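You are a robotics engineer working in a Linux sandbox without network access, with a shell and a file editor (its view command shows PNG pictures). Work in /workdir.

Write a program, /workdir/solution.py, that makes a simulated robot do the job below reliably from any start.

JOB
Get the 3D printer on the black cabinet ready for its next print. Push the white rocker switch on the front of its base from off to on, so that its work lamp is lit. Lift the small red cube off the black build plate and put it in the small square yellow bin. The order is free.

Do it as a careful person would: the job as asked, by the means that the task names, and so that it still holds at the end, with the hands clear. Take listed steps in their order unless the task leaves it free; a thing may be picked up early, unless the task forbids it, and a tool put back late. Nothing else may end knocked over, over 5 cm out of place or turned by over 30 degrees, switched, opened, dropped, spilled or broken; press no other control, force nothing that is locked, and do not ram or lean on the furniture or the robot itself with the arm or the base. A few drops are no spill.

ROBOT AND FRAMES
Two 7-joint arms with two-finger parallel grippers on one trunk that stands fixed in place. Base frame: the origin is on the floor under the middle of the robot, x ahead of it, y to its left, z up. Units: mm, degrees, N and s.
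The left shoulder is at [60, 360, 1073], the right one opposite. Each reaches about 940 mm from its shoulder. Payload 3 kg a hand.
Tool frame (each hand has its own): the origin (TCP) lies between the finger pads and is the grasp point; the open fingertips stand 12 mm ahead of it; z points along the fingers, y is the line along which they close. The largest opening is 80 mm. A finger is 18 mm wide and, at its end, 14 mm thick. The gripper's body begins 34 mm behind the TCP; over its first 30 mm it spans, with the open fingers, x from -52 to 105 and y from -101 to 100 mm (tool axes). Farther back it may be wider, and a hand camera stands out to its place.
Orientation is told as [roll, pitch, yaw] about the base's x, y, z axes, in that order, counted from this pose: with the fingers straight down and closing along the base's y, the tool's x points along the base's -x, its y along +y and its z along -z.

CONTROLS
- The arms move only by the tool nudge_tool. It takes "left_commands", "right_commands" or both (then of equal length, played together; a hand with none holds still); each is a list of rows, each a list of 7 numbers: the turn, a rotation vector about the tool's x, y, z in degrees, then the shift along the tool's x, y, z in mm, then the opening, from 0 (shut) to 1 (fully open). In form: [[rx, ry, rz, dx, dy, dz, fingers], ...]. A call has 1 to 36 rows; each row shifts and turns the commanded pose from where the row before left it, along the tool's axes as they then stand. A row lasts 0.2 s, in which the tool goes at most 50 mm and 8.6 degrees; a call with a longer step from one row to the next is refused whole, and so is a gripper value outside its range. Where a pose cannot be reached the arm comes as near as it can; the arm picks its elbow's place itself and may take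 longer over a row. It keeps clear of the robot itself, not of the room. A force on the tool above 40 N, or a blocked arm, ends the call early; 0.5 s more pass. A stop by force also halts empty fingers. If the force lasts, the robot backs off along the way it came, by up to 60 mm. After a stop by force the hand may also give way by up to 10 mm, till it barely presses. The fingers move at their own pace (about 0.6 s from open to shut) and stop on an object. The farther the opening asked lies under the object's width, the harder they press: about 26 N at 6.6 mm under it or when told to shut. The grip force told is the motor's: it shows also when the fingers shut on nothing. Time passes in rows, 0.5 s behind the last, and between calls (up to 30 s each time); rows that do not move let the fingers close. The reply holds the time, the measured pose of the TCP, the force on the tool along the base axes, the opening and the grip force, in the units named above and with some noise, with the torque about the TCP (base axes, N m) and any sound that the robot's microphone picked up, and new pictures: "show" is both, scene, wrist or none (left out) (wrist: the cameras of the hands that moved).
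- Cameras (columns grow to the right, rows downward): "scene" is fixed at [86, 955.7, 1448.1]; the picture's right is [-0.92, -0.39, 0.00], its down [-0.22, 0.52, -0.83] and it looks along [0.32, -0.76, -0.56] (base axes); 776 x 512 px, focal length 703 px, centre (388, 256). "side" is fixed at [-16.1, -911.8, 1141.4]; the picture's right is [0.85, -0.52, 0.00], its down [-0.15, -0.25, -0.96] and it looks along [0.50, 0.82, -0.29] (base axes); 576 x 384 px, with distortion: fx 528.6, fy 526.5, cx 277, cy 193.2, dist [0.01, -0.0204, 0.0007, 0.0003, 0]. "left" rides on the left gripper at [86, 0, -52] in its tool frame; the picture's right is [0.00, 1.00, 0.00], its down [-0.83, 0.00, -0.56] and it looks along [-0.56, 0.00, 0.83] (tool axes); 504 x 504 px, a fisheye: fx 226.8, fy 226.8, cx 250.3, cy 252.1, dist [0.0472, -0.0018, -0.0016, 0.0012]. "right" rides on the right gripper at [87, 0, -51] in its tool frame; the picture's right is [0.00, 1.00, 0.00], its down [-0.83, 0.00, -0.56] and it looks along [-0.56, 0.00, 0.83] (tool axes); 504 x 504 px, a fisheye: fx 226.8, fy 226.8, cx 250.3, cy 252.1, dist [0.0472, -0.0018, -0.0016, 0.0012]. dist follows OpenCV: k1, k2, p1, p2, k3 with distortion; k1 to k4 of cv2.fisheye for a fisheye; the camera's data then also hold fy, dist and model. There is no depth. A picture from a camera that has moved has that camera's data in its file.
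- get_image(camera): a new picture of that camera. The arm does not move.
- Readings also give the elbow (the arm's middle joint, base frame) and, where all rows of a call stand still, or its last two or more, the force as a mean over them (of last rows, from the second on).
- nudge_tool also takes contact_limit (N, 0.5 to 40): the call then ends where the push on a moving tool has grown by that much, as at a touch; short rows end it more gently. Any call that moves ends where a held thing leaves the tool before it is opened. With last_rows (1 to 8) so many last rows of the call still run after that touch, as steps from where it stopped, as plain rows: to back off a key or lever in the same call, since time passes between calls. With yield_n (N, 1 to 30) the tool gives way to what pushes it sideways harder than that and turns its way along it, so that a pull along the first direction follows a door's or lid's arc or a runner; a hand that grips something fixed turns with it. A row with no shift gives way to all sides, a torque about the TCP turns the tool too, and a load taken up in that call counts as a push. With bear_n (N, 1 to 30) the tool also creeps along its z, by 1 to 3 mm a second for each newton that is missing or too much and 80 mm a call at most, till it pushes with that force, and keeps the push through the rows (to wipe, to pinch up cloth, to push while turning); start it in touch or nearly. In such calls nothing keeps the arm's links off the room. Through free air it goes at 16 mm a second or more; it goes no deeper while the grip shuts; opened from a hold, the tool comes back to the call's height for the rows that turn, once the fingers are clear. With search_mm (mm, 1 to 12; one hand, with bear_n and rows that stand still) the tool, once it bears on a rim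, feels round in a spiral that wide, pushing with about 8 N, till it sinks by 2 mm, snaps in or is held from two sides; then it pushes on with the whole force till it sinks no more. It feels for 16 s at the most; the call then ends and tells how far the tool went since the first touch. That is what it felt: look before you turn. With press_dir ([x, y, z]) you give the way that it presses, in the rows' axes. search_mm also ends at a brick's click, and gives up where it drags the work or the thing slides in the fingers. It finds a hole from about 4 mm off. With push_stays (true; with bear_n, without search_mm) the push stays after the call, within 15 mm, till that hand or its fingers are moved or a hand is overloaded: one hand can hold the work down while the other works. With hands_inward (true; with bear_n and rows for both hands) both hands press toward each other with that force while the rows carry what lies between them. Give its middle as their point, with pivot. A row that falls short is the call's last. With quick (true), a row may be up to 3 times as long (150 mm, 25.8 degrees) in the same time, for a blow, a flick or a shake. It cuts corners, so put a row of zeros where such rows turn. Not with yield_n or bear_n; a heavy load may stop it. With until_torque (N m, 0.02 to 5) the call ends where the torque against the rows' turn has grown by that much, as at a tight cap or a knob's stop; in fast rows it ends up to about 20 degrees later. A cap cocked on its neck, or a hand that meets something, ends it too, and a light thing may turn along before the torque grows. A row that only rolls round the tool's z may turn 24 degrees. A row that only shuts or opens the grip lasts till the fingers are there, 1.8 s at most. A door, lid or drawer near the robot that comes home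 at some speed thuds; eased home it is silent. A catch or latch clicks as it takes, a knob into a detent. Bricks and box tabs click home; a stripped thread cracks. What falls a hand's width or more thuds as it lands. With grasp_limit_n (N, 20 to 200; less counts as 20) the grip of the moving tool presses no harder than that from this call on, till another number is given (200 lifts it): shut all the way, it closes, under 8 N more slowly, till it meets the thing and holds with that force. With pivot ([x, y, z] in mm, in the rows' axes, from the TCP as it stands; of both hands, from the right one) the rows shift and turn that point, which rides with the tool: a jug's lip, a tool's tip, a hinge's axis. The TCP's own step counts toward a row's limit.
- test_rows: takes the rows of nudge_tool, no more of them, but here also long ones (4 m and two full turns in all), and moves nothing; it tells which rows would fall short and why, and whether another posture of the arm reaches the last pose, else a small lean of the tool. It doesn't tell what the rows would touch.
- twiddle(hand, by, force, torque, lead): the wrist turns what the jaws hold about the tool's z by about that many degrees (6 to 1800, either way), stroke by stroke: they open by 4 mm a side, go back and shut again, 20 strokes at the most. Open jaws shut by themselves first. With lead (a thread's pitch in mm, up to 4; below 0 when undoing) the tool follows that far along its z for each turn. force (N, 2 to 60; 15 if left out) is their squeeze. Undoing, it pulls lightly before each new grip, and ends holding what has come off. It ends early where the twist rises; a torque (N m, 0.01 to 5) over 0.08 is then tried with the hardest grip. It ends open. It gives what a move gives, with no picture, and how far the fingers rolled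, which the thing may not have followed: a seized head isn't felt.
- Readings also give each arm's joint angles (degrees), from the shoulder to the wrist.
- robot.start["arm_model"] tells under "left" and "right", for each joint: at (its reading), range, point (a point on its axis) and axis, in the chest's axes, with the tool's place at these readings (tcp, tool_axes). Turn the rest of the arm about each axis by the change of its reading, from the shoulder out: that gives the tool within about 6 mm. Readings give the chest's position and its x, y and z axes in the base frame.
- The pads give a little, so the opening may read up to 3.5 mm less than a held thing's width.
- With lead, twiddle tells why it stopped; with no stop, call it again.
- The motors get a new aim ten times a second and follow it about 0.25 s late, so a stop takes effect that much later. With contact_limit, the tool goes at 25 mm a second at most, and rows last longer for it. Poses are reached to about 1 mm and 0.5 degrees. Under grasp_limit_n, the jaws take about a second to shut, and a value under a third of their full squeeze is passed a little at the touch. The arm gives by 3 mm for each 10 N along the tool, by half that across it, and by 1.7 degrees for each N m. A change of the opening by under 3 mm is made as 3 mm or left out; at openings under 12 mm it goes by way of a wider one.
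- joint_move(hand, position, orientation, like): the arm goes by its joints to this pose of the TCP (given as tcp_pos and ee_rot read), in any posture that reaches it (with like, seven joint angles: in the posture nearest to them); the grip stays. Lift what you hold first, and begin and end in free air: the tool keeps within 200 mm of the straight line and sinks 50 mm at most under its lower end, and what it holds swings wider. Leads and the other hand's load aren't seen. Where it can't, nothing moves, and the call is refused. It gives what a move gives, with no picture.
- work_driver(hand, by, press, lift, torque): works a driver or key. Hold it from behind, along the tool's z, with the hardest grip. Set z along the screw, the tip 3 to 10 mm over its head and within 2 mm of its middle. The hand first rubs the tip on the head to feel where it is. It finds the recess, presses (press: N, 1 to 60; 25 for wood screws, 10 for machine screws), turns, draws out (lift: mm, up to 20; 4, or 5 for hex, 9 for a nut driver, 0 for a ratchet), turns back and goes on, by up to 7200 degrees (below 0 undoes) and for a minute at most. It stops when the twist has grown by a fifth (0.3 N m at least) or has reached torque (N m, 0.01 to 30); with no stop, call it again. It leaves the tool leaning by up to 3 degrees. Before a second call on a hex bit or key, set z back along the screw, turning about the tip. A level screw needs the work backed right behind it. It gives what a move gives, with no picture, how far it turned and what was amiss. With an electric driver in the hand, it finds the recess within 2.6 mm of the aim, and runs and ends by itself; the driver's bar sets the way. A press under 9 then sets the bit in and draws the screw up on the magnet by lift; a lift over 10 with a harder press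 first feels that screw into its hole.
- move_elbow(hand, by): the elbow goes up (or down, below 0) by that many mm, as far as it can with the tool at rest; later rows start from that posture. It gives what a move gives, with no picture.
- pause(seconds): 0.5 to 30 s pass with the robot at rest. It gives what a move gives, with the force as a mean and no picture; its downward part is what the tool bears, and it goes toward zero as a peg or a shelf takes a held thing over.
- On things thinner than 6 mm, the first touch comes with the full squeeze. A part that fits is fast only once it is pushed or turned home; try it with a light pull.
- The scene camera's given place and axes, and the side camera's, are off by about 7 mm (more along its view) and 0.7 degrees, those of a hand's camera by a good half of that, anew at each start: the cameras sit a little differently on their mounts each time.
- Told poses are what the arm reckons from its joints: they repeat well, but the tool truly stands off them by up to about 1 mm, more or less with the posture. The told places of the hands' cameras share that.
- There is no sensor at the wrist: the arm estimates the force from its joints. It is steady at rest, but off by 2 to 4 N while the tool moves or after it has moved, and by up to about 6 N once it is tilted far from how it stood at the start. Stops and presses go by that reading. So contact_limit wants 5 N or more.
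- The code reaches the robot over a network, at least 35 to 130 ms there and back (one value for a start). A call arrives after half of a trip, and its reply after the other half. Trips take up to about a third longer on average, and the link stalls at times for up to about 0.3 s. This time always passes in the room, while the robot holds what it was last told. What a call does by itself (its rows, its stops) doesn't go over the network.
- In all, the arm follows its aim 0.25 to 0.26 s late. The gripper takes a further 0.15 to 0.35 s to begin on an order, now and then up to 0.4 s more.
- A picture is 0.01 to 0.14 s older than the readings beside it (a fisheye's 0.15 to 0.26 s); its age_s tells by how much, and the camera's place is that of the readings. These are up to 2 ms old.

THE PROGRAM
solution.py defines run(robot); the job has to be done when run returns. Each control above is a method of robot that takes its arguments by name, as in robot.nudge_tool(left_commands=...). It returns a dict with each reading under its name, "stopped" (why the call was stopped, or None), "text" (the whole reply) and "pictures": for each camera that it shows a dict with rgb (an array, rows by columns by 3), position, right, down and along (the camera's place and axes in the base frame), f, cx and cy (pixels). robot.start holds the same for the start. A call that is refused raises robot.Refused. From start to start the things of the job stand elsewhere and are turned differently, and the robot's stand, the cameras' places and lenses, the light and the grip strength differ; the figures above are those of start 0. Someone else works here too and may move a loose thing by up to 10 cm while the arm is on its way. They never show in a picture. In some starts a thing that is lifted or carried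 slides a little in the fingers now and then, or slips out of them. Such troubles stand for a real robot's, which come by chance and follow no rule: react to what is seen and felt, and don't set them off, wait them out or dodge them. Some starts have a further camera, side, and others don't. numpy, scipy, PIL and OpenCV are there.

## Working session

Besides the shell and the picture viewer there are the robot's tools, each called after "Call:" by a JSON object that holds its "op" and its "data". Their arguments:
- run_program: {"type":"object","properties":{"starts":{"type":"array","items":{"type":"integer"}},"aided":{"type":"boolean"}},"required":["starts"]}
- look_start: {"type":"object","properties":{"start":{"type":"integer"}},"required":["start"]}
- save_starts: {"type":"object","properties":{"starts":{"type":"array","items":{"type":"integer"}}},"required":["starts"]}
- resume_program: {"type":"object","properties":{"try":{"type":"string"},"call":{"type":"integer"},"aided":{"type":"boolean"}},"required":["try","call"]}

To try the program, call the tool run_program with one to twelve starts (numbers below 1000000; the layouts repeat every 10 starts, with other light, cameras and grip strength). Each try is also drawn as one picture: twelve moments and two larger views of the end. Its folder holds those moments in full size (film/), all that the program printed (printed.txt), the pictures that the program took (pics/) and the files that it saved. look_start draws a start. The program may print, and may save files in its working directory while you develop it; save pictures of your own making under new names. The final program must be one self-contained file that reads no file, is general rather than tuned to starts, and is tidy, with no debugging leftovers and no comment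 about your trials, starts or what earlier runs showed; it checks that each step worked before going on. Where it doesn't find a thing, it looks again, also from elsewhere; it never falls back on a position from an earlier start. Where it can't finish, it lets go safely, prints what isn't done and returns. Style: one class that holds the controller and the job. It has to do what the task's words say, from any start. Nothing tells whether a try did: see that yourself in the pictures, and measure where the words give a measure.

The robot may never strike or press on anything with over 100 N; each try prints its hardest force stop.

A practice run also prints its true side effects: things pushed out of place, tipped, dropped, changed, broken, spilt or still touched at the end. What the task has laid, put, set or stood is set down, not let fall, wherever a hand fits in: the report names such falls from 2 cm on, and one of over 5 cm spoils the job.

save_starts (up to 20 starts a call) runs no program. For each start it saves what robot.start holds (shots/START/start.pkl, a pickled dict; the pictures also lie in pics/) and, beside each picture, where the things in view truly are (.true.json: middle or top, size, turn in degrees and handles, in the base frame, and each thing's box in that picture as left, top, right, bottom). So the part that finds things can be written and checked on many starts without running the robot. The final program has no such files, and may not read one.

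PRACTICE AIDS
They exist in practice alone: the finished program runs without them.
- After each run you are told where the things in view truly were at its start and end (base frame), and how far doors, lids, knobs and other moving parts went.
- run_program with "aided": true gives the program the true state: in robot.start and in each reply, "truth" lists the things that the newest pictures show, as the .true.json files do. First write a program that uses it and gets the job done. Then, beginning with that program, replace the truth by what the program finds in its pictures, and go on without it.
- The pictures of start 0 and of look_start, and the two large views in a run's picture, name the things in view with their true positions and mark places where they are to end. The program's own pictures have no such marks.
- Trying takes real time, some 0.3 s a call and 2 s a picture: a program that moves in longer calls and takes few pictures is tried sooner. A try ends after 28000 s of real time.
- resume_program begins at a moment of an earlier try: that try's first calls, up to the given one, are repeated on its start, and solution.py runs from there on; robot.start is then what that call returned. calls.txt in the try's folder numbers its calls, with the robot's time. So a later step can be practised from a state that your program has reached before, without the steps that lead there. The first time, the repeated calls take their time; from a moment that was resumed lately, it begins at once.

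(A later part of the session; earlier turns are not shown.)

```bash
cd /workdir && sed -n 1,420p job.py
```

```text
"""Get the 3D printer ready: switch its work lamp on and put the red cube into the yellow bin.

The hand cameras find the printer, and all further work is done in the printer's own frame:
origin on the cabinet top, x into the printer, y to its left, z up; mm and degrees.
A pose is a pair (position, rotation matrix); a box is (x0, x1, y0, y1, z0, z1).
"""
import itertools

import cv2
import numpy as np
from scipy.spatial.transform import Rotation

DOWN = np.diag([-1.0, 1.0, -1.0])
UP = np.array([0.0, 0.0, 1.0])
INWARD = np.array([1.0, 0.0, 0.0])
FULL_GAP = 80.0
CORNERS = np.array(list(itertools.product((-0.5, 0.5), repeat=3)))
EDGES = np.array([(i, j) for i in range(8) for j in range(i) if i ^ j in (1, 2, 4)])

# The loose things: size, range of hue and least saturation.
CUBE = {"name": "cube", "size": np.array([25.0, 25.0, 25.0]), "hue": (-28, 13), "saturation": 0.27}
BIN = {"name": "bin", "size": np.array([84.0, 84.0, 40.0]), "hue": (32, 68), "saturation": 0.55}
BIN_WALL = 3.0

# The printer's shape.
PIVOT = np.array([0.0, -130.0, 48.0])
ROCKER_OFF, ROCKER_ON = -12.0, 12.0
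ROCKER_REST = 20.0  # the TCP's height over the pivot when the fingertips rest on the pressed rocker
CABINET = (-135, 470, -330, 410, -50, 0)
BASE = (12, 450, -190, 197, 0, 80)
RAILS = (-45, 450, -24, 32, 80, 97)
PLATE = (128, 426, -149, 149, 122, 134.4)
BED_HOME, BED_TRAVEL = 5, 240  # how far the bed is drawn out: just short of its rear stop, and at most
BED_PARTS = [PLATE, (110, 128, -140, 20, 131, 134.4), (190, 370, -60, 68, 110, 122)]
ROD_RADIUS = 6.0
RODS = [(183.5, 183.5, -200, 230, z, z) for z in (191.5, 226.5)]
FIXED_PARTS = [
    CABINET, BASE, RAILS,
    (-52, -38, -34, 44, 45, 112),       # front bracket of the rails
    (-92, -52, -10, 18, 58, 86),        # belt knob
    (27, 42, -33, 44, 80, 99),          # middle bracket of the rails
    (-14, 12, -152, -102, 28, 58),      # ledge with the lamp switch
    (-20, 200, -290, -190, 0, 110),     # control panel and purge bin
    (60, 88, 197, 212, 30, 62),         # power switch
    (95, 215, 197, 375, 0, 40),         # coil of cable
    (130, 215, 225, 300, 0, 150),       # leads up to the gantry
    (125, 260, 190, 285, 130, 260),     # left end of the gantry
    (99, 200, -200, -120, 150, 500),    # print head and feed tube
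    (147, 168, -135, 285, 249, 400),    # print head cable
    (184, 450, -200, 260, 186, 700),    # gantry and portal
    (-330, 450, -700, -310, 0, 185),    # desk beside the cabinet
]

# The printer's look: flat patches and their colours.
BEIGE, SHADED, DARK, GREEN = (180, 165, 138), (130, 120, 95), (42, 36, 33), (48, 64, 53)
WHITE = (190, 185, 178)
PRINTER_LOOK = [
    ((14, 96, -178, -43, 80, 80), BEIGE), ((17, 55, 59, 184, 80, 80), BEIGE),
    ((45, 110, 174, 190, 80, 80), BEIGE), ((67, 129, 68, 161, 80, 80), SHADED),
    ((15, 15, -95, -50, 22, 70), SHADED), ((16, 16, 62, 177, 22, 30), SHADED),
    ((6, 12, -95, -60, 4, 4), DARK), ((-2, 4, 69, 179, 4, 4), DARK),
    ((-86, -16, 65, 180, 0, 0), DARK), ((-114, -34, -194, -134, 0, 0), DARK),
    ((115, 121, 74, 144, 122, 122), BEIGE), ((131, 137, 70, 140, 132, 132), DARK),
    ((98, 104, -121, -56, 133, 133), BEIGE), ((117, 123, -125, -72, 134, 134), DARK),
    ((141, 166, -110, 130, 134, 134), DARK),
    ((-6, 6, -119, -107, 45, 45), GREEN), ((-6, 6, -136, -128, 55, 55), WHITE),
    ((-52, -46, -32, 32, 110, 110), GREEN), ((27, 34, -26, 38, 98, 98), GREEN),
    ((-87, -80, -4, 8, 82, 82), (160, 115, 50)),
    ((0, 0, -224, -208, 51, 51), (210, 110, 105)), ((18, 18, -224, -208, 67, 67), (125, 190, 135)),
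    ((2, 2, -262, -246, 51, 51), WHITE),
]
LABEL_LOOK = [
    ((115.5, 124.5, -62, 2, 134.4, 134.4), WHITE), ((113, 126, -110, -70, 134.4, 134.4), DARK),
    ((113, 126, 9, 16, 134.4, 134.4), DARK), ((128.5, 140, -62, 2, 134.4, 134.4), DARK),
    ((111.5, 111.5, -62, 2, 134.4, 134.4), DARK),
]

# The hand behind the fingers, in tool axes: slices (z, x0, x1, half width) of each part.
HAND_PARTS = [
    [(-34, -19, 19, 100), (-80, -32, 32, 102), (-105, -32, 32, 102)],
    [(-45, -52, -29, 21), (-87, -52, -29, 21)],
    [(-33.2, 89, 90, 22), (-48.4, 67, 100, 22), (-55.6, 60, 105, 22), (-100, 20, 70, 22)],
    [(-105, -50, 50, 50), (-170, -60, 60, 60), (-200, -90, 90, 90), (-290, -90, 90, 90)],
]
FINGER = [(12, 9, 14), (-6, 9, 15), (-22, 10.5, 26.5), (-34, 10.5, 26.5)]  # z, half width, thickness
CAMERA = np.array([86.0, 0.0, -52.0])

# Grasps, the best first: the hand's lean, and how far the TCP is behind and above the cube's middle.
GRASPS = [(20, 0, 7), (0, 0, 8), (35, 3, 7), (45, 5, 7), (53, 7, 7), (53, 9, 7.5), (53, 11, 8),
          (52, 13, 8), (20, 0, 12), (0, 0, 12)]
GRASP_GAP = 48.0
SLACK = 20.0  # how much lower than reckoned a held cube may hang
# Places from which to look for a thing: TCP, lean and heading of the hand.
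LOOKOUTS = [((10, 40, 335), 25, 0), ((80, 40, 225), 53, 0), ((-20, 270, 300), 0, 0),
            ((-10, 40, 280), -15, 0), ((10, -60, 300), 10, 0), ((90, 330, 330), 10, -60)]


class PrinterJob:
    """The controller and the job. A step that goes wrong raises RuntimeError and is tried anew."""

    def __init__(self, robot):
        self.robot = robot
        self.state = dict(robot.start)
        self.origin, self.axes = np.zeros(3), np.eye(3)
        self.gap = {"left": FULL_GAP, "right": FULL_GAP}
        self.mount_error = {"left": np.zeros(3), "right": np.zeros(3)}
        self.bed = 0.0                   # how far the bed is drawn out
        self.seen = {}                   # name -> (x, y, z, yaw) where a loose thing was last seen
        self.held = None                 # corners of the held cube, in tool axes
        self.regrasps = 0
        self.random = np.random.default_rng(0)

    # ---------------------------------------------------------------- geometry

    @staticmethod
    def about(axis, degrees):
        """Rotation matrices about one axis, for one angle or for many."""
        return Rotation.from_rotvec(np.multiply.outer(degrees, np.eye(3)["xyz".index(axis)]),
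                                    degrees=True).as_matrix()

    def aim(self, lean, heading=0.0):
        """The tool's rotation with the fingers leaning from straight down toward a heading."""
        return self.about("z", heading) @ self.about("y", -lean) @ DOWN

    def placed(self, points, spots):
        """The points carried to each spot (x, y, z, yaw): spots by points by 3."""
        spots = np.atleast_2d(spots)
        return points @ self.about("z", spots[:, 3]).transpose(0, 2, 1) + spots[:, None, :3]

    @staticmethod
    def between(way, step, turn):
        """Poses along a way of poses, at most step mm and turn degrees apart."""
        poses = [way[0]]
        for (p, r), (q, s) in zip(way, way[1:]):
            spin = Rotation.from_matrix(r.T @ s).as_rotvec(degrees=True)
            count = int(np.ceil(max(np.linalg.norm(q - p) / step, np.linalg.norm(spin) / turn, 1)))
            for part in np.arange(1, count + 1) / count:
                poses.append((p + (q - p) * part,
                              r @ Rotation.from_rotvec(spin * part, degrees=True).as_matrix()))
        return poses

    def search(self, score, centre, span, count=2000):
        """The best-scoring parameters within centre +- span, and their score."""
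        centre, span = np.asarray(centre, float), np.asarray(span, float)
        trials = centre + span * self.random.uniform(-1, 1, (count, len(span)))
        for spread in 0.2 * 0.68 ** np.arange(13):
            scores = np.concatenate([score(trials[i:i + 1000]) for i in range(0, len(trials), 1000)])
            best = trials[np.argsort(-scores)[:30]]
            noise = self.random.normal(size=(20 * len(best), len(span)))
            trials = np.vstack([best, np.repeat(best, 20, axis=0) + spread * span * noise])
            trials = np.clip(trials, centre - span, centre + span)
        return best[0], scores.max()

    # --------------------------------------------------------------- clearance

    @staticmethod
    def skin(slices, spacing):
        """Points on the surface of a part given by slices (z, x0, x1, y0, y1)."""
        points = []
        for a, b in zip(np.array(slices, float), np.array(slices[1:], float)):
            for z, x0, x1, y0, y1 in np.linspace(a, b, int(np.abs(b - a).max() / spacing) + 2):
                xs = np.linspace(x0, x1, int((x1 - x0) / spacing) + 2)
                ys = np.linspace(y0, y1, int((y1 - y0) / spacing / 2) + 2)
                points += [(x, y, z) for x in xs for y in ys
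                           if z == slices[0][0] or x in (x0, x1) or y in (y0, y1)]
        return np.array(points)

    def hand_points(self, gap, spacing):
        """Points on the hand's surface, in tool axes."""
        parts = [self.skin([(z, x0, x1, -half, half) for z, x0, x1, half in part],
                           spacing if part[0][0] > -100 else 20) for part in HAND_PARTS]
        finger = self.skin([(z, -half, half, gap / 2, gap / 2 + thick) for z, half, thick in FINGER],
                           spacing)
        return np.vstack(parts + [finger, finger * (1, -1, 1)])

    @staticmethod
    def box_distance(points, boxes):
        """Distance of each point from the nearest box; negative inside one."""
        nearest = np.full(points.shape[:-1], np.inf)
        for box in np.reshape(boxes, (-1, 3, 2)):
            out = np.maximum(box[:, 0] - points, points - box[:, 1])
            nearest = np.minimum(nearest, np.linalg.norm(np.maximum(out, 0), axis=-1)
                                 + np.minimum(out.max(axis=-1), 0))
        return nearest

    def bed_parts(self, bed):
        """The bed's boxes when it is drawn out so far; the plate comes first."""
        return np.array(BED_PARTS) - (bed, bed, 0, 0, 0, 0)

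    def room(self, points, bed=None):
        """Distance of each point from the printer, its surroundings and the bin."""
        boxes = np.vstack([FIXED_PARTS, self.bed_parts(self.bed if bed is None else bed)])
        room = np.minimum(self.box_distance(points, boxes), self.box_distance(points, RODS) - ROD_RADIUS)
        if "bin" in self.seen:
            half, _, top = BIN["size"] / 2
            inner = half - BIN_WALL
            walls = [(-half, half, inner, half, -top, top), (inner, half, -half, half, -top, top)]
            local = (points - self.seen["bin"][:3]) @ self.about("z", self.seen["bin"][3])
            local[..., :2] = np.abs(local[..., :2])
            room = np.minimum(room, self.box_distance(local, walls))
        return room

    def clearance(self, poses, points, bed=None):
        """The least room that tool points have at any of the poses."""
        return self.room(np.array([p + points @ r.T for p, r in poses]), bed).min()

    # ------------------------------------------------------------------ motion

    def pose(self, hand):
        turn = Rotation.from_euler("xyz", self.state[hand + "_ee_rot"], degrees=True).as_matrix() @ DOWN
        return (self.state[hand + "_tcp_pos"] - self.origin) @ self.axes, self.axes.T @ turn

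    def rows(self, hand, way, step, turn):
        poses = self.between([self.pose(hand), *way], step, turn)
        return [[*Rotation.from_matrix(r.T @ s).as_rotvec(degrees=True).tolist(),
                 *((q - p) @ r).tolist(), self.gap[hand] / FULL_GAP]
                for (p, r), (q, s) in zip(poses, poses[1:])]

    def play(self, hand, rows, **options):
        """Run rows and come to rest; tell why the arm was stopped, if it was."""
        rows = rows + [[0, 0, 0, 0, 0, 0, self.gap[hand] / FULL_GAP]]
        for first in range(0, len(rows), 36):
            reply = self.robot.nudge_tool(**{hand + "_commands": rows[first:first + 36]}, **options)
            self.state.update(reply)
            if reply["stopped"]:
                return reply["stopped"]
        return None

    def move(self, hand, way, step=25.0):
        """Go along a way through free air."""
        for leg, tolerance in ((way, 3), (way[-1:], 8)):
            stopped = self.play(hand, self.rows(hand, leg, step, 6.0))
            if stopped:
                raise RuntimeError(f"the {hand} hand was {stopped}")
            miss = np.linalg.norm(self.pose(hand)[0] - way[-1][0])
            if miss < tolerance:
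                return
            if miss > 25:
                break
        raise RuntimeError(f"the {hand} hand fell short of its goal")

    def feel(self, hand, goal, step, limit):
        """Go straight toward a pose until a touch; tell whether there was one."""
        return self.play(hand, self.rows(hand, [goal], step, 3.0), contact_limit=limit) is not None

    def set_gap(self, hand, gap):
        self.gap[hand] = gap
        self.play(hand, [[0, 0, 0, 0, 0, 0, gap / FULL_GAP]] * 2)

    def holding(self):
        """Whether the left fingers are shut on something as wide as the cube."""
        if self.gap["left"] > 0 or not 18 < self.state["left_finger_gap"] < 38:
            self.held = None
        return self.held is not None

    def in_reach(self, hand, way):
        reply = self.robot.test_rows(**{hand + "_commands": self.rows(hand, way, 80.0, 20.0)})
        return "fall short" not in reply["text"]

    def route(self, hand, goal, then=()):
        """The most direct clear way to a pose from which the arm can go on to others, or None."""
        start = self.pose(hand)
        points = self.hand_points(max(self.gap[hand], self.state[hand + "_finger_gap"]), 10)
        if hand == "left" and self.holding():
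            points = np.vstack([points, self.held, self.held - SLACK * UP @ goal[1]])
        ways = [[goal]]
        for lift, back in itertools.product((0, 30, 70, 130, 200), (0, 40, 100)):
            height = max(start[0][2], goal[0][2]) + lift
            ways.append([(np.array([p[0] - back, p[1], height]), r) for p, r in (start, goal)] + [goal])
        ways.sort(key=lambda way: len(self.between([start, *way], 10, 3)))
        ends = [(p, self.clearance([(p, r)], points)) for p, r in (start, goal)]
        for way in ways:
            if all(self.clearance([(p, r)], points)
                   > min(14, *(room - 2 + 0.15 * np.linalg.norm(p - q) for q, room in ends))
                   for p, r in self.between([start, *way], 15, 5)):
                if self.in_reach(hand, [*way, *then]):
                    return way
        return None

    def travel(self, hand, goal, then=()):
        """Go to a pose by a clear way; tell whether there was one."""
        way = self.route(hand, goal, then)
        if way:
            self.move(hand, way, 18.0 if hand == "left" and self.holding() else 30.0)
        return way is not None

    # ------------------------------------------------------------------ vision

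    def look(self, hand):
        """A new picture of a hand's camera, with the camera's place in the working frame."""
        view = dict(self.robot.get_image(camera=hand)["pictures"][hand])
        axes = np.array([view["right"], view["down"], view["along"]])
        view["position"] = (view["position"] + self.mount_error[hand] @ axes - self.origin) @ self.axes
        view["axes"] = axes @ self.axes
        view["tone"] = cv2.GaussianBlur(np.log(view["rgb"].astype(np.float32) + 25), (0, 0), 0.7)
        return view

    @staticmethod
    def lens(view, angle):
        """The fisheye's image radius, in focal lengths, at an angle off its axis."""
        return angle * np.polyval([*view["dist"][::-1], 1], angle ** 2)

    def project(self, view, points):
        local = ((points - view["position"]) @ view["axes"].T).astype(np.float32)
        radius = np.maximum(np.hypot(local[..., 0], local[..., 1]), 1e-9)
        scale = self.lens(view, np.arctan2(radius, local[..., 2])) / radius
        return local[..., :2] * scale[..., None] * (view["f"], view["fy"]) + (view["cx"], view["cy"])

    def rays(self, view, pixels):
        flat = (pixels - (view["cx"], view["cy"])) / (view["f"], view["fy"])
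        radius = np.maximum(np.linalg.norm(flat, axis=1), 1e-9)
        table = np.linspace(0, 1.6, 400)
        angle = np.interp(radius, self.lens(view, table), table)
        return np.column_stack([flat * (np.sin(angle) / radius)[:, None], np.cos(angle)]) @ view["axes"]

    @staticmethod
    def tones(view, pixels):
        return cv2.remap(view["tone"], pixels.astype(np.float32), None, cv2.INTER_LINEAR)

    def likeness(self, view, points, colours):
        """Correlation of a model's colours with the picture, for each placing of its points."""
        pixels = self.project(view, points)
        off_centre = np.linalg.norm(pixels - (view["cx"], view["cy"]), axis=-1) / view["f"]
        shown = ((off_centre < 1.15) & (pixels[..., 1] > 0)
                 & (pixels[..., 1] < view["cy"] + 0.23 * view["fy"]))[..., None]
        seen = self.tones(view, pixels)
        mean = (seen * shown).sum(1, keepdims=True) / np.maximum(shown.sum(1, keepdims=True), 1)
        seen = (seen - mean) * shown
        model = np.log(colours + 25.0)
        model -= model.mean(0)
        return (seen * model).sum((1, 2)) / np.sqrt((seen ** 2).sum((1, 2)) * (model ** 2).sum() + 1)

    @staticmethod
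    def patch_points(patches):
        """Points spread over coloured patches, and their colours."""
        points, colours = [], []
        for box, colour in patches:
            low, high = np.reshape(box, (3, 2)).T
            counts = np.minimum((high - low) // 8 + 1 + (high > low), (3, 6, 3)).astype(int)
            grid = list(itertools.product(*map(np.linspace, low, high, counts)))
            points += grid
            colours += [colour] * len(grid)
        return np.array(points), np.array(colours)

    def calibrate(self, hand):
        """Find where the camera sits, by the edges between the open fingers and their dark pads."""
        self.mount_error[hand] = np.zeros(3)
        view, (position, turn) = self.look(hand), self.pose(hand)
        y = self.state[hand + "_finger_gap"] / 2 + 8.5
        side = np.linspace((9, y, -3), (9, y, 9), 10)
        back = np.linspace((-6, y, -4.5), (8, y, -4.5), 10)
        light = np.vstack([side + (0, 0.7, 0), back + (0, 0.5, -0.5)])
        dark = np.vstack([side - (0, 0.7, 0), back - (0, 0.5, -0.5)])
        light, dark = (position + np.vstack([p, p * (1, -1, 1)]) @ turn.T for p in (light, dark))

        def contrast(errors):
            shifts = (errors @ view["axes"])[:, None]
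            step = (self.tones(view, self.project(view, light - shifts))
                    - self.tones(view, self.project(view, dark - shifts)))
            step = step.reshape(len(errors), 4, -1, 3).mean(2)
            return (np.sqrt(np.maximum(step[:, ::2].mean(2), 0)).sum(1)
                    + np.sqrt(np.abs(step[:, 1::2]).mean(2)).sum(1))

        self.mount_error[hand], score = self.search(contrast, np.zeros(3), (12, 12, 20), 20000)
        return score > 2.6

    def find_printer(self):
        """Survey the room with both hands and take the printer's frame as the working frame."""
        points, colours = self.patch_points(PRINTER_LOOK)
        for x, y, z, lean in ((490, 200, 980, 15), (450, 260, 1060, 25), (430, 180, 1000, 0)):
            for hand, side in (("right", -1), ("left", 1)):
                self.move(hand, [(np.array([x, side * y, z], float), self.aim(lean))])
            if not all([self.calibrate(hand) for hand in self.gap]):
                continue
            views = [self.look(hand) for hand in self.gap]

            def score(spots):
                model = self.placed(points, spots)
                return np.mean([self.likeness(view, model, colours) for view in views], axis=0)

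            rough, _ = self.search(score, (600, 0, 600, 0), (200, 300, 120, 35), 20000)
            spot, likeness = self.search(score, rough, (25, 25, 25, 6))
            if likeness > 0.7:
                self.origin, self.axes = spot[:3], self.about("z", spot[3])
                return
        raise RuntimeError("the printer was not found")

    def fit_rocker(self, views, span, least):
        """Fit the rocker's face with its O and I: its slope, and its offset from PIVOT."""
        x, y = (grid.ravel() for grid in np.meshgrid(np.arange(-9, 9.5, 0.75), np.arange(-9, 9.1, 0.75)))
        x, y = (values[(np.abs(y) < 6) | (x < 0)] for values in (x, y))
        ring = np.hypot(x + 4.25, y) - 2.35
        bar = np.hypot(np.maximum(np.abs(x - 5.5) - 2.45, 0), y)
        ink = np.exp(-ring ** 2) + np.exp(-bar ** 2)
        grey = 20 + 200 * (1 - 0.4 * ink) / (1 + np.exp(2.5 * (np.abs(y) - 6.85)))
        colours = np.repeat(grey[:, None], 3, axis=1)
        marks = np.abs(y) < 5
        fits = []
        for slope in (ROCKER_OFF, ROCKER_ON):
            face = PIVOT + np.column_stack([x, y, np.full_like(x, 7)]) @ self.about("y", slope).T

            def score(offsets):
                model = face + offsets[:, None]
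                return np.mean([self.likeness(view, model[:, part], colours[part])
                                for view in views for part in (marks, slice(None))], axis=0)

            fits.append((*self.search(score, np.zeros(3), (span,) * 3, 300 * span)[::-1], slope))
        likeness, offset, slope = max(fits, key=lambda fit: fit[0])
        if likeness < least:
            raise RuntimeError("the lamp switch was not recognised")
        return slope, offset

    def outlines(self, view, thing):
        """The blobs of a thing's colour: the rays of each one's outline, and its area in pixels."""
        rgb = cv2.resize(view["rgb"], None, fx=2, fy=2, interpolation=cv2.INTER_CUBIC)
        hue, saturation, value = cv2.split(cv2.cvtColor(rgb.astype(np.float32) / 255, cv2.COLOR_RGB2HSV))
        hue = (hue + 180) % 360 - 180
        coloured = (hue > thing["hue"][0]) & (hue < thing["hue"][1]) & (saturation > thing["saturation"])
        chroma = saturation * value * coloured
        mask = chroma > np.maximum(np.where(saturation > 0.65, 0.05, 0.1),
```

```bash
cd /workdir && sed -n 420,790p job.py
```

```text
        mask = chroma > np.maximum(np.where(saturation > 0.65, 0.05, 0.1),
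                                   0.35 * cv2.dilate(chroma, np.ones((9, 9))))
        mask = cv2.morphologyEx(mask.astype(np.uint8), cv2.MORPH_OPEN, np.ones((3, 3)))
        blobs = []
        for contour in cv2.findContours(mask, cv2.RETR_EXTERNAL, cv2.CHAIN_APPROX_NONE)[0]:
            area = cv2.contourArea(contour) / 4
            if area > 30:
                picked = contour[np.linspace(0, len(contour) - 1, 60).astype(int), 0]
                blobs.append((self.rays(view, picked / 2 - 0.25), area))
        return blobs

    def misfit(self, view, rays, thing, spots):
        """How far, in pixels, an outline lies from the thing's own outline at each spot."""
        corners = self.placed(CORNERS * thing["size"], spots) - view["position"]
        planes = np.cross(corners[:, EDGES[:, 0]], corners[:, EDGES[:, 1]])
        planes *= -np.sign(planes @ corners.mean(1)[:, :, None]) / np.linalg.norm(planes, axis=2)[..., None]
        bounding = (planes @ corners.transpose(0, 2, 1)).max(2) < 1e-3
        outside = np.where(bounding[..., None], planes @ rays.T, -1).max(1) * view["f"]
        return np.expm1(np.log1p(np.abs(outside)).mean(1))

    def coverage(self, view, area, thing, spot):
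        """A blob's area as a share of what the thing would cover at a spot."""
        corners = self.project(view, self.placed(CORNERS * thing["size"], spot)[0])
        return area / cv2.contourArea(cv2.convexHull(corners.astype(np.float32)))

    def blob_at(self, view, thing, spot, within):
        """The largest blob of the thing's colour that is seen within so many mm of a spot, or None."""
        near = []
        for rays, area in self.outlines(view, thing):
            middle = rays.mean(0) / np.linalg.norm(rays.mean(0))
            if np.linalg.norm(np.cross(middle, spot[:3] - view["position"])) < within:
                near.append((rays, area))
        return max(near, key=lambda blob: blob[1], default=None)

    def fit(self, sightings, thing, guess, span):
        """The spot near a guess that best fits some (view, rays, area) sightings, and its misfit."""
        spot, score = self.search(
            lambda spots: -np.mean([self.misfit(view, rays, thing, spots) for view, rays, _ in sightings], 0),
            guess, span, 3000)
        return spot, -score

    def still_there(self, thing, spot, within):
        """Whether a new picture shows the thing within so many mm of a spot; depth counts less."""
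        view = self.look("left")
        blob = self.blob_at(view, thing, spot, 40)
        if blob is None:
            return False
        shift = self.fit([(view, *blob)], thing, spot, (40, 40, 3, 20))[0][:3] - spot[:3]
        sight = spot[:3] - view["position"]
        return np.linalg.norm(shift - 0.7 * sight * (shift @ sight) / (sight @ sight)) < within

    def supports(self, thing):
        """The boxes on which a thing may stand."""
        if thing is BIN:
            return [CABINET]
        return [self.bed_parts(self.bed)[0], RAILS, BASE, CABINET]

    def candidates(self, view, thing):
        """Spots at which one picture may show the thing, the likeliest first."""
        found = []
        for (rays, area), support in itertools.product(self.outlines(view, thing), self.supports(thing)):
            middle, height = rays.mean(0), support[5] + thing["size"][2] / 2
            reach = (height - view["position"][2]) / middle[2]
            spot = np.append(view["position"] + middle * reach, 0)
            if (reach > 0 and self.box_distance(spot[:3], support) < thing["size"][2]
                    and 0.45 < self.coverage(view, area, thing, spot) < 2.2
                    and self.room(np.linspace(view["position"], spot[:3], 100)).min() > -5):
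                spot, misfit = self.fit([(view, rays, area)], thing, spot, (25, 15, 1, 50))
                if misfit < 2.5:
                    found.append((misfit, spot))
        return [spot for _, spot in sorted(found, key=lambda item: item[0])]

    def view_of(self, target, asides):
        """Bring the left camera to where it has a free sight of a target, and look."""
        points = self.hand_points(GRASP_GAP, 10)
        for distance, slant, aside in itertools.product((190, 240, 300), (20, 0, 40, 55, 65, 74, 81), asides):
            turn = self.aim(np.clip(slant - 18, -10, 53))
            eye = target + self.about("y", -slant) @ (0, aside, distance)
            pose = (eye - turn @ CAMERA, turn)
            if (self.room(np.linspace(eye, target + 12 * UP, 60)[:-4]).min() > 8
                    and self.clearance([pose], points) > 12 and self.travel("left", pose)):
                return self.look("left")
        return None

    def measure(self, thing, guess):
        """The thing's spot from two close views around a guess, or None if it isn't there."""
        sightings = []
        for asides in ((60, 85, 35), (-20, 0, -45)):
            view = self.view_of(guess[:3], asides)
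            blob = view and self.blob_at(view, thing, guess, 40)
            if not blob:
                return None
            sightings.append((view, *blob))
        spot, misfit = self.fit(sightings, thing, guess, (35, 25, 15, 50))
        if misfit > 2 or not all(0.6 < self.coverage(view, area, thing, spot) < 1.5
                                 for view, _, area in sightings):
            return None
        for support in self.supports(thing):
            if abs(self.box_distance(spot[:3], support) - thing["size"][2] / 2) < thing["size"][2] / 5:
                spot[2] = support[5] + thing["size"][2] / 2
                return (spot + self.fit(sightings, thing, spot, (8, 8, 0, 10))[0]) / 2
        return spot

    def find(self, thing):
        """Look for a loose thing, first from here and then from one lookout after another."""
        for lookout in [None] + LOOKOUTS:
            if lookout and not self.travel("left", (np.array(lookout[0], float), self.aim(*lookout[1:]))):
                continue
            for guess in self.candidates(self.look("left"), thing)[:2]:
                spot = guess if thing is CUBE and self.in_bin(guess) else self.measure(thing, guess)
                if spot is not None:
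                    self.seen[thing["name"]] = spot
                    return spot
        raise LookupError(f"the {thing['name']} was not found")

    def measure_bed(self):
        """Measure how far the bed is drawn out, by the label on the plate's tab."""
        points, colours = self.patch_points(LABEL_LOOK)
        for y, z in ((20, 290), (60, 340)):
            if self.travel("left", (np.array([60 - self.bed, y, z]), self.aim(15))):
                view = self.look("left")
                shift, likeness = self.search(
                    lambda shifts: self.likeness(view, points + shifts[:, None], colours),
                    (-self.bed, 0, 0), (150, 8, 0), 4000)
                if likeness > 0.7:
                    self.bed = -shift[0]
                    return
        raise RuntimeError("the build plate was not found")

    # ------------------------------------------------------------- lamp switch

    def rocker_views(self, offsets):
        views = []
        for offset in offsets:
            self.move("right", [(PIVOT + offset, self.aim(-8))])
            views.append(self.look("right"))
        return views

    def switch_lamp_on(self):
        """Press the rocker's raised far end until it is seen to lie the other way."""
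        turn = self.aim(-8)
        left, right, close = (-5, 60, 75), (-5, -45, 75), (-5, 0, 58)
        self.set_gap("right", 0.0)
        if not self.travel("right", (PIVOT + (-10, 0, 100), turn)):
            raise RuntimeError("there is no clear way to the lamp switch")
        slope, offset = self.fit_rocker(self.rocker_views((right, left, close)), 15, 0.65)
        self.origin = self.origin + self.axes @ offset
        for x, limit in ((-3.5, 14), (-3.5, 24), (-5, 30), (-2, 30)):
            if slope == ROCKER_ON:
                break
            self.move("right", [(PIVOT + (x - 1.5, 0, 40), turn)], 10)
            self.move("right", [(PIVOT + (x - 1, 0, 27), turn)], 4)
            self.feel("right", (PIVOT + (x + 0.5, 0, 12), turn), 1.5, limit)
            height_error = self.pose("right")[0][2] - PIVOT[2] - ROCKER_REST
            self.move("right", [(PIVOT + (x - 1.5, 0, 40), turn)], 8)
            slope, _ = self.fit_rocker(self.rocker_views((close,)), 3, 0.5)
            if slope == ROCKER_ON and abs(height_error) < 7:
                self.origin = self.origin + height_error * UP
        return slope == ROCKER_ON

    # -------------------------------------------------------------------- bed

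    def slide_bed(self, goal):
        """Slide the bed along its rails with the shut fingertips pressed on the plate."""
        turn = self.aim(38)
        for _ in range(4):
            self.measure_bed()
            if abs(self.bed - goal) < 8:
                return
            stroke = (self.bed - goal) * INWARD
            cube_y = self.seen["cube"][1]
            touch = np.array([PLATE[0] + 16 - self.bed, 0 if abs(cube_y) > 42 else cube_y + 42, PLATE[5] + 15])
            self.set_gap("left", 0.0)
            if not self.travel("left", (touch - 16 * turn[:, 2], turn), [(touch + stroke, turn)]):
                raise RuntimeError("there is no clear way to the build plate")
            if self.feel("left", (touch + 9 * turn[:, 2], turn), 2.0, 6):
                start = self.pose("left")[0]
                if not self.play("left", self.rows("left", [(start - 8 * UP, turn)], 2.0, 3.0)):
                    self.feel("left", (self.pose("left")[0] + stroke, turn), 5.0, 16)
                self.bed -= self.pose("left")[0][0] - start[0]
                self.play("left", self.rows("left", [(self.pose("left")[0] + 14 * UP, turn)], 4.0, 3.0))
            self.move("left", [(self.pose("left")[0] - 25 * turn[:, 2], turn)], 8)
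        raise RuntimeError("the bed does not slide as it should")

    # -------------------------------------------------------------------- cube

    def grasps(self, cube, bed):
        """Clear grasps of the cube, the best first: each the TCP's pose."""
        points = self.hand_points(GRASP_GAP, 4)
        square = (cube[3] + 45) % 90 - 45
        headings = [square, square - np.clip(square, -12, 12), square - 90, square + 90]
        for heading, (lean, behind, above) in itertools.product(headings, GRASPS):
            turn = self.aim(lean, heading)
            position = cube[:3] + self.about("z", heading) @ (-behind, 0, above)
            if abs(heading) < 110 and all(
                    self.clearance([(position - back * turn[:, 2], turn)], points, bed) > room
                    for back, room in ((0, 2.5), (15, 2.5), (30, 4), (45, 6))):
                yield position, turn

    def way_out(self, position, turn):
        """Where the steepest clear lift from a grasp ends."""
        points = self.hand_points(self.state["left_finger_gap"], 4)
        for share in (0, 0.3, 0.6):
            lift = 55 * ((1 - share) * UP - share * turn[:, 2])
            if all(self.clearance([(position + part * lift, turn)], points) > 3 + 5 * part
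                   for part in np.linspace(0.2, 1, 5)):
                return position + lift
        return position - 60 * turn[:, 2]

    def grip_is_firm(self):
        """Whether the held cube is still seen where the fingers took it."""
        position, turn = self.pose("left")
        return self.blob_at(self.look("left"), CUBE, position + turn @ self.held.mean(0), 9) is not None

    def pick(self, cube):
        """Take the cube and lift it; where the hand doesn't fit in, slide the bed instead."""
        for position, turn in itertools.islice(self.grasps(cube, self.bed), 6):
            standoff = (position - 45 * turn[:, 2], turn)
            if self.travel("left", standoff, [(position, turn)]):
                break
        else:
            self.bring_out(cube)
            return
        if not self.still_there(CUBE, cube, 9):
            raise RuntimeError("the cube is no longer where it was")
        if self.feel("left", (position, turn), 4.0, 8):
            self.move("left", [(self.pose("left")[0] - 1.5 * turn[:, 2], turn)])
        reached = self.pose("left")[0]
        if np.linalg.norm(reached - position) < 7:
            self.set_gap("left", 0.0)
            self.held = (self.placed(CORNERS * CUBE["size"], cube)[0] - reached) @ turn
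        if self.holding():
            standoff = (self.way_out(reached, turn), turn)
            self.move("left", [standoff], 6)
            if self.regrasps >= 3 or self.grip_is_firm():
                return
            self.regrasps += 1
            self.feel("left", (reached, turn), 3.0, 6)
        self.set_gap("left", GRASP_GAP)
        self.move("left", [standoff], 6)
        raise RuntimeError("the cube did not sit well in the fingers")

    def bring_out(self, cube):
        """Slide the bed to where the cube can be grasped with room to spare."""
        rides = self.box_distance(cube[:3], self.bed_parts(self.bed)[0]) < CUBE["size"][2] * 0.7
        for bed in np.arange(self.bed + 25, BED_TRAVEL, 20) if rides else [BED_HOME]:
            if abs(bed - self.bed) > 8 and any(self.grasps(cube + (rides * (self.bed - bed), 0, 0, 0), bed)):
                self.slide_bed(min(bed + 50, BED_TRAVEL) if rides else bed)
                return
        raise RuntimeError("the hand does not fit in beside the cube")

    def settings(self, spot):
        """Clear poses that stand the held cube on a spot, the best first."""
        points = self.hand_points(self.state["left_finger_gap"] + 8, 5)
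        found = []
        for lean, heading in itertools.product((0, 10, 20, 28, 35), range(-100, 50, 10)):
            turn = self.aim(lean, heading)
            corners = self.held @ turn.T
            position = spot - (*corners.mean(0)[:2], corners[:, 2].min())
            room = min(self.clearance([(position + lift * UP, turn)], points) for lift in (0, 30, 70))
            drop = corners[:, 2].mean() - corners[:, 2].min() - CUBE["size"][2] / 2
            if room > 2:
                found.append((min(room, 10) - drop - abs(heading + 40) / 30, position, turn))
        return [(position, turn) for _, position, turn in sorted(found, key=lambda item: -item[0])]

    def lower(self, position, turn):
        """Lower the held cube until it rests; tell whether that is at about this pose."""
        for limit in (6, 9):
            self.feel("left", (position - 12 * UP, turn), 3.0, limit)
            if self.pose("left")[0][2] < position[2] + SLACK + 5 or not self.holding():
                return True
        return False

    def let_go(self):
        position, turn = self.pose("left")
        if self.holding():
            self.set_gap("left", self.state["left_finger_gap"] + 9)
        self.move("left", [(position + 70 * UP, turn)], 8)

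    def place(self):
        """Stand the held cube on the bin's floor, watching that the bin stays where it is."""
        spot = self.seen["bin"]
        for position, turn in self.settings(np.array([spot[0], spot[1], BIN_WALL]))[:8]:
            above = (position + (BIN["size"][2] + SLACK + 10) * UP, turn)
            if self.travel("left", above, [(position, turn)]):
                break
        else:
            raise RuntimeError("the hand does not fit in over the bin")
        if self.still_there(BIN, spot, 9):
            if self.lower(position, turn) and self.still_there(BIN, spot, 22):
                self.let_go()
                return
            self.move("left", [above], 8)
        self.find(BIN)

    def in_bin(self, cube):
        offset = (cube[:3] - self.seen["bin"][:3]) @ self.about("z", self.seen["bin"][3])
        return bool(np.all(np.abs(offset) < BIN["size"] / 2 - (8, 8, 0)))

    def move_cube(self):
        """One round of looking, picking and placing; tell whether the cube was seen in the bin."""
        if not self.holding():
            self.set_gap("left", GRASP_GAP)
            if "bin" not in self.seen:
                self.find(BIN)
            cube = self.find(CUBE)
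            if self.in_bin(cube):
                self.find(BIN)
                return self.in_bin(cube)
            self.pick(cube)
        if self.holding():
            self.place()
        return False

    def put_down(self):
        """Stand a cube that is still held on the printer's base."""
        if self.holding():
            for position, turn in self.settings(np.array([40.0, 120.0, BASE[5]])):
                if self.travel("left", (position + 45 * UP, turn)) and self.lower(position, turn):
                    self.let_go()
                    break
        return not self.holding()

    def restore_bed(self):
        if self.bed > BED_HOME + 8:
            self.slide_bed(BED_HOME)
        return True

    # --------------------------------------------------------------------- job

    def withdraw(self, hand):
        side = 1 if hand == "left" else -1
        rest = (np.array([400.0, side * 330.0, 1000.0]) - self.origin) @ self.axes
        return self.travel(hand, (rest, self.axes.T @ DOWN))

    def attempt(self, step, times, *arguments):
        """Repeat a step until it tells of success, or until three searches have been in vain."""
        searches = 0
        for _ in range(times):
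            try:
                if step(*arguments):
                    return True
            except (RuntimeError, LookupError, self.robot.Refused) as trouble:
                print(f"{step.__name__}: {trouble}")
                searches += isinstance(trouble, LookupError)
                if searches == 3:
                    break
        return False

    def run(self):
        try:
            self.find_printer()
        except (RuntimeError, self.robot.Refused) as trouble:
            print(f"Not done: the lamp is not switched on and the cube is not in the bin ({trouble}).")
            return
        done = {"the lamp is not switched on": self.attempt(self.switch_lamp_on, 3)}
        self.attempt(self.withdraw, 2, "right")
        done["the cube is not in the bin"] = self.attempt(self.move_cube, 20)
        done["the cube is still held"] = self.attempt(self.put_down, 2)
        done["the bed is not slid back"] = self.attempt(self.restore_bed, 2)
        done["the hands are not clear"] = all([self.attempt(self.withdraw, 2, hand) for hand in self.gap])
        missing = [text for text, success in done.items() if not success]
        print("Not done: " + "; ".join(missing) + "." if missing else "Done.")


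def run(robot):
    PrinterJob(robot).run()
```

```bash
cd /workdir && cat lg.sh; cat off2.py; ./lg.sh 021_start29 | head -70
```

```text
#!/bin/bash
# short log
grep -v "^\[[0-9]*\] \(travel.*True\|candidates\|measure\[\|set_gap\|withdraw\|put_down\|calibrate.*True\|move_cube\[\] -> False\|place\[\] -> \|let_go\|pick.*-> None\|lower\|bring_out.*None\)\|\] fit\[\|force on the tool changed" runs/$1/log.txt | cut -c1-${2:-170}
import json,cv2,numpy as np,re
from job import *
np.set_printoptions(precision=1,suppress=True,linewidth=220)
class Fake:
    def __init__(s): s.start={}; s.next=None
    def get_image(s,camera): return {'pictures':{camera:s.next}}
def pic(path):
    d=json.load(open(path.replace('.png','.json')))
    d={k:(np.array(v) if isinstance(v,list) else v) for k,v in d.items()}
    d['rgb']=cv2.imread(path)[:,:,::-1].copy(); return d
def mk(run,origin=None):
    r=Fake();J=PrinterJob(r);L=open(f'runs/{run}/log.txt').read()
    for h in ('left','right'):
        J.mount_error[h]=np.array(eval(re.findall(rf"calibrate\['{h}'\] -> True (\[.*\])",L)[-1]))
    m=re.findall(r"origin (\[.*\]) yaw (.*)",L)[-1]
    J.origin=np.array(eval(m[0]));J.axes=J.about('z',float(m[1]))
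    if origin is not None: J.origin=np.array(origin,float);J.axes=np.eye(3)
    def V(n,h='left'):
        r.next=pic(f'runs/{run}/pics/{n:03d}_{h}.png');return J.look(h)
    return J,V
def masks(J,v,T):
    im=cv2.resize(v['rgb'],None,fx=2,fy=2)[:,:,::-1].copy()
    for rays,a in J.outlines(v,T):
        px=J.project(v,v['position']+100*rays)
        cv2.polylines(im,[np.int32((px+.25)*2)],True,(0,255,0),1)
    return im
      TRUTH test cube ([763.0, -20.0, 747.0], -90.0, None)
      TRUTH printed bin ([574.0, 256.0, 620.0], 94.0, None)
[3] find_printer[] -> None origin [574.9, -18.3, 597.8] yaw 0.43
      TRUTH build plate ([844.0, -20.0, 733.0], -90.0, None)
[15] fit_rocker[['view', 'view', 'view'], 15, 0.65] -> [-12.0, [0.6, -1.8, 2.1]]
[27] feel['right', [[-3.0, -130.0, 60.0], 'R8/0'], 1.5, 14] -> True at [[-2.2, -129.6, 68.6], 'R8/0'] gap 0.0 F [0.3, 0.3, 2.1]
[29] fit_rocker[['view'], 3, 0.5] -> [12.0, [3.0, 0.7, -2.2]]
[29] switch_lamp_on[] -> True origin [575.5, -20.1, 600.5] yaw 0.43
[40] find['bin'] -> [0.3, 276.2, 20.0, 3.5] base [573.8, 256.1, 620.5]
      TRUTH print bed ([857.0, -19.0, 725.0], None, 0.0)
[47] find['cube'] -> [190.3, -1.5, 146.9, -0.8] base [765.9, -20.2, 747.4]
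[50] measure_bed[] -> None bed 1.8
      NUDGE stopped in row 12 (left hand): the force on the tool passed its limit at 40 N (the readings are from after the | 
      TRUTH test cube ([764.0, -21.0, 747.0], -90.0, None)
      TRUTH build plate ([843.0, -20.0, 733.0], -90.0, None)
      TRUTH print bed ([856.0, -19.0, 725.0], None, 0.7)
[58] feel['left', [[147.7, 40.5, 142.3], 'R38/0'], 2.0, 6] -> True at [[144.6, 40.4, 148.9], 'R38/0'] gap 10.0 F [-1.1, 0.2, 0.6]
      TRUTH print bed ([856.0, -19.0, 725.0], None, 0.6)
      TRUTH test cube ([695.0, -21.0, 747.0], -90.0, None)
      TRUTH build plate ([774.0, -21.0, 733.0], -90.0, None)
      TRUTH print bed ([788.0, -19.0, 725.0], None, 68.9)
[63] feel['left', [[71.4, 40.6, 148.8], 'R38/0'], 5.0, 16] -> False at [[74.6, 40.7, 148.8], 'R39/0'] gap 0.0 F [3.9, 4.9, 14.8]
      TRUTH test cube ([694.0, -21.0, 747.0], -90.0, None)
      TRUTH build plate ([773.0, -21.0, 733.0], -90.0, None)
      TRUTH print bed ([787.0, -19.0, 725.0], None, 69.9)
[68] measure_bed[] -> None bed 73.3
[68] slide_bed[75.0] -> None bed 73.3
[73] find['cube'] -> [119.1, -2.3, 146.9, 1.2] base [694.6, -21.5, 747.4]
[75] still_there['cube', [119.1, -2.3, 146.9, 1.2], 9] -> True
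[78] feel['left', [[119.1, -2.3, 153.9], 'R20/1'], 4.0, 8] -> False at [[119.3, -1.2, 155.1], 'R20/1'] gap 48.4 F [0.0, 2.3, -1.7]
      TRUTH test cube ([693.0, -20.0, 747.0], -88.0, None)
[80] way_out[[119.3, -1.2, 155.1], 'R20/1'] -> [98.8, -1.6, 211.5]
      TRUTH test cube ([673.0, -21.0, 803.0], -88.0, None)
[82] grip_is_firm[] -> True
[82] place[] RAISED the hand does not fit in over the bin
[82] move_cube[] RAISED the hand does not fit in over the bin
[82] place[] RAISED the hand does not fit in over the bin
[82] move_cube[] RAISED the hand does not fit in over the bin
[82] place[] RAISED the hand does not fit in over the bin
[82] move_cube[] RAISED the hand does not fit in over the bin
[82] place[] RAISED the hand does not fit in over the bin
[82] move_cube[] RAISED the hand does not fit in over the bin
[82] place[] RAISED the hand does not fit in over the bin
[82] move_cube[] RAISED the hand does not fit in over the bin
[82] place[] RAISED the hand does not fit in over the bin
[82] move_cube[] RAISED the hand does not fit in over the bin
[82] place[] RAISED the hand does not fit in over the bin
[82] move_cube[] RAISED the hand does not fit in over the bin
[82] place[] RAISED the hand does not fit in over the bin
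[82] move_cube[] RAISED the hand does not fit in over the bin
[82] place[] RAISED the hand does not fit in over the bin
[82] move_cube[] RAISED the hand does not fit in over the bin
[82] place[] RAISED the hand does not fit in over the bin
[82] move_cube[] RAISED the hand does not fit in over the bin
[82] place[] RAISED the hand does not fit in over the bin
[82] move_cube[] RAISED the hand does not fit in over the bin
[82] place[] RAISED the hand does not fit in over the bin
[82] move_cube[] RAISED the hand does not fit in over the bin
[82] place[] RAISED the hand does not fit in over the bin
[82] move_cube[] RAISED the hand does not fit in over the bin
[82] place[] RAISED the hand does not fit in over the bin
[82] move_cube[] RAISED the hand does not fit in over the bin
[82] place[] RAISED the hand does not fit in over the bin
[82] move_cube[] RAISED the hand does not fit in over the bin
[82] place[] RAISED the hand does not fit in over the bin
[82] move_cube[] RAISED the hand does not fit in over the bin
[82] place[] RAISED the hand does not fit in over the bin
[82] move_cube[] RAISED the hand does not fit in over the bin
[82] place[] RAISED the hand does not fit in over the bin
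[82] move_cube[] RAISED the hand does not fit in over the bin
```

```bash
cd /workdir && grep -n "NUDGE" runs/021_start29/log.txt | cut -c1-330 | head -20; ls runs/021_start29; sed -n 1,200p runs/021_start29/calls.txt | cut -c1-250 | sed -n 25,60p
```

```text
10:      NUDGE stopped in row 10 (right hand): the force on the tool changed by as much as was asked; the commanded pose now  | heard: click
40:      NUDGE stopped in row 12 (left hand): the force on the tool passed its limit at 40 N (the readings are from after the | 
118:      NUDGE stopped in row 18 (left hand): the force on the tool changed by as much as was asked; the commanded pose now l | 
130:      NUDGE stopped in row 11 (left hand): the force on the tool changed by as much as was asked; the commanded pose now l | 
calls.txt
film
film.png
log.txt
pics
printed.txt
solution.py
25 35.9 s get_image
26 36.1 s test_rows
27 38.8 s nudge_tool
28 38.9 s get_image
29 39.0 s test_rows
30 40.3 s nudge_tool
31 40.4 s get_image
32 40.6 s get_image
33 40.7 s test_rows
34 43.4 s nudge_tool
35 43.5 s get_image
36 43.6 s test_rows
37 45.5 s nudge_tool
38 45.5 s get_image
39 45.7 s test_rows
40 47.0 s nudge_tool
41 47.0 s get_image
42 47.6 s test_rows
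43 49.5 s nudge_tool
44 49.6 s get_image
45 51.6 s nudge_tool
46 51.8 s test_rows
47 55.3 s nudge_tool
48 58.1 s nudge_tool
49 59.7 s nudge_tool
50 63.4 s nudge_tool
51 65.0 s nudge_tool
52 66.5 s nudge_tool
53 66.6 s test_rows
54 68.3 s nudge_tool
55 68.3 s get_image
56 70.0 s nudge_tool
57 70.0 s get_image
58 70.2 s test_rows
59 71.7 s nudge_tool
60 71.8 s get_image
```

```bash
cd /workdir && ./lg.sh 021_start20 200 | sed -n 8,70p
```

```text
[32] switch_lamp_on[] -> True origin [577.4, -19.3, 599.8] yaw -0.00
[43] find['bin'] -> [-53.4, 353.5, 20.0, -4.8] base [524.0, 334.1, 619.8]
      TRUTH print bed ([857.0, -19.0, 725.0], None, 0.0)
[50] find['cube'] -> [190.1, -1.5, 146.9, 2.0] base [767.5, -20.8, 746.7]
[53] measure_bed[] -> None bed 1.5
      TRUTH test cube ([763.0, -21.0, 747.0], -91.0, None)
      TRUTH build plate ([843.0, -20.0, 733.0], -90.0, None)
      TRUTH print bed ([856.0, -19.0, 725.0], None, 0.3)
[62] feel['left', [[148.0, 40.5, 142.3], 'R38/0'], 2.0, 6] -> True at [[142.9, 40.3, 149.9], 'R38/0'] gap 0.0 F [-0.7, 0.6, -0.1]
      TRUTH test cube ([764.0, -21.0, 747.0], -91.0, None)
      TRUTH print bed ([856.0, -19.0, 725.0], None, 0.2)
      TRUTH test cube ([693.0, -21.0, 747.0], -91.0, None)
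      TRUTH build plate ([773.0, -20.0, 733.0], -90.0, None)
      TRUTH print bed ([787.0, -19.0, 725.0], None, 69.6)
[67] feel['left', [[69.3, 40.5, 149.8], 'R38/0'], 5.0, 16] -> False at [[72.1, 40.3, 149.5], 'R38/0'] gap 0.0 F [6.8, 0.4, 14.6]
      TRUTH print bed ([786.0, -19.0, 725.0], None, 70.1)
[72] measure_bed[] -> None bed 72.3
[72] slide_bed[75.0] -> None bed 72.3
[78] find['cube'] -> [116.2, -2.0, 146.9, -1.6] base [693.7, -21.3, 746.7]
[79] still_there['cube', [116.2, -2.0, 146.9, -1.6], 9] -> True
[83] feel['left', [[116.2, -2.0, 153.9], 'R20/-2'], 4.0, 8] -> False at [[117.3, -2.0, 153.3], 'R20/-1'] gap 47.7 F [-0.3, -0.2, -0.5]
[84] way_out[[117.3, -2.0, 153.3], 'R20/-2'] -> [96.7, -1.4, 209.7]
      TRUTH test cube ([672.0, -20.0, 803.0], -92.0, None)
[87] grip_is_firm[] -> True
      TRUTH test cube ([523.0, 335.0, 687.0], -140.0, None)
[95] still_there['bin', [-53.4, 353.5, 20.0, -4.8], 9] -> True
      TRUTH test cube ([523.0, 334.0, 619.0], -140.0, None)
      TRUTH printed bin ([523.0, 334.0, 620.0], 86.0, None)
[101] feel['left', [[-52.1, 351.8, 11.6], 'R10/-50'], 3.0, 6] -> True at [[-52.3, 350.8, 24.9], 'R10/-50'] gap 25.1 F [-0.3, -0.6, -1.1]
[101] still_there['bin', [-53.4, 353.5, 20.0, -4.8], 22] -> True
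      TRUTH test cube ([524.0, 333.0, 616.0], -139.0, None)
[107] find['cube'] -> [-50.4, 348.1, 11.5, -49.8] base [527.0, 328.8, 611.3]
[112] find['bin'] -> [-52.9, 353.8, 20.0, -4.5] base [524.5, 334.5, 619.8]
[112] move_cube[] -> True
[115] measure_bed[] -> None bed 72.6
      TRUTH print bed ([787.0, -19.0, 725.0], None, 69.5)
[122] feel['left', [[76.9, 0.0, 142.3], 'R38/0'], 2.0, 6] -> True at [[72.1, 0.1, 149.7], 'R38/0'] gap 0.0 F [1.4, 2.1, -0.7]
      NUDGE stopped in row 10 (left hand): the force on the tool passed its limit at 40 N (the readings are from after the | 
      TRUTH build plate ([816.0, -20.0, 733.0], -90.0, None)
      TRUTH print bed ([828.0, -19.0, 725.0], None, 28.6)
[126] feel['left', [[139.8, 0.0, 149.6], 'R38/0'], 5.0, 16] -> True at [[113.3, 0.5, 149.8], 'R38/0'] gap 9.9 F [2.9, -1.0, 0.2]
[131] measure_bed[] -> None bed 29.2
      TRUTH build plate ([817.0, -20.0, 733.0], -90.0, None)
      TRUTH print bed ([828.0, -19.0, 725.0], None, 28.1)
[138] feel['left', [[120.3, 0.0, 142.3], 'R38/0'], 2.0, 6] -> True at [[115.2, 0.9, 149.9], 'R38/0'] gap 0.0 F [0.4, 1.8, 0.2]
      NUDGE stopped in row 2 (left hand): the force on the tool passed its limit at 40 N (the readings are from after the  | 
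      TRUTH build plate ([818.0, -20.0, 733.0], -90.0, None)
      TRUTH print bed ([831.0, -19.0, 725.0], None, 25.6)
[140] feel['left', [[139.3, 0.7, 149.8], 'R38/0'], 5.0, 16] -> True at [[116.6, -0.1, 149.7], 'R38/0'] gap 0.0 F [-0.4, 1.2, -0.3]
[145] measure_bed[] -> None bed 28.0
      TRUTH print bed ([832.0, -19.0, 725.0], None, 25.0)
[151] feel['left', [[121.6, 0.0, 142.3], 'R38/0'], 2.0, 6] -> True at [[116.0, 0.4, 149.6], 'R38/0'] gap 0.0 F [1.0, 0.7, -0.1]
      TRUTH print bed ([832.0, -19.0, 725.0], None, 24.9)
      TRUTH build plate ([842.0, -18.0, 733.0], -90.0, None)
      TRUTH print bed ([854.0, -19.0, 725.0], None, 2.7)
[154] feel['left', [[139.0, 0.4, 149.5], 'R38/0'], 5.0, 16] -> False at [[139.4, 0.5, 149.6], 'R38/0'] gap 0.3 F [-1.3, 1.6, 12.5]
[159] measure_bed[] -> None bed 3.9
[159] slide_bed[5] -> None bed 3.9
[159] restore_bed[] -> True
```

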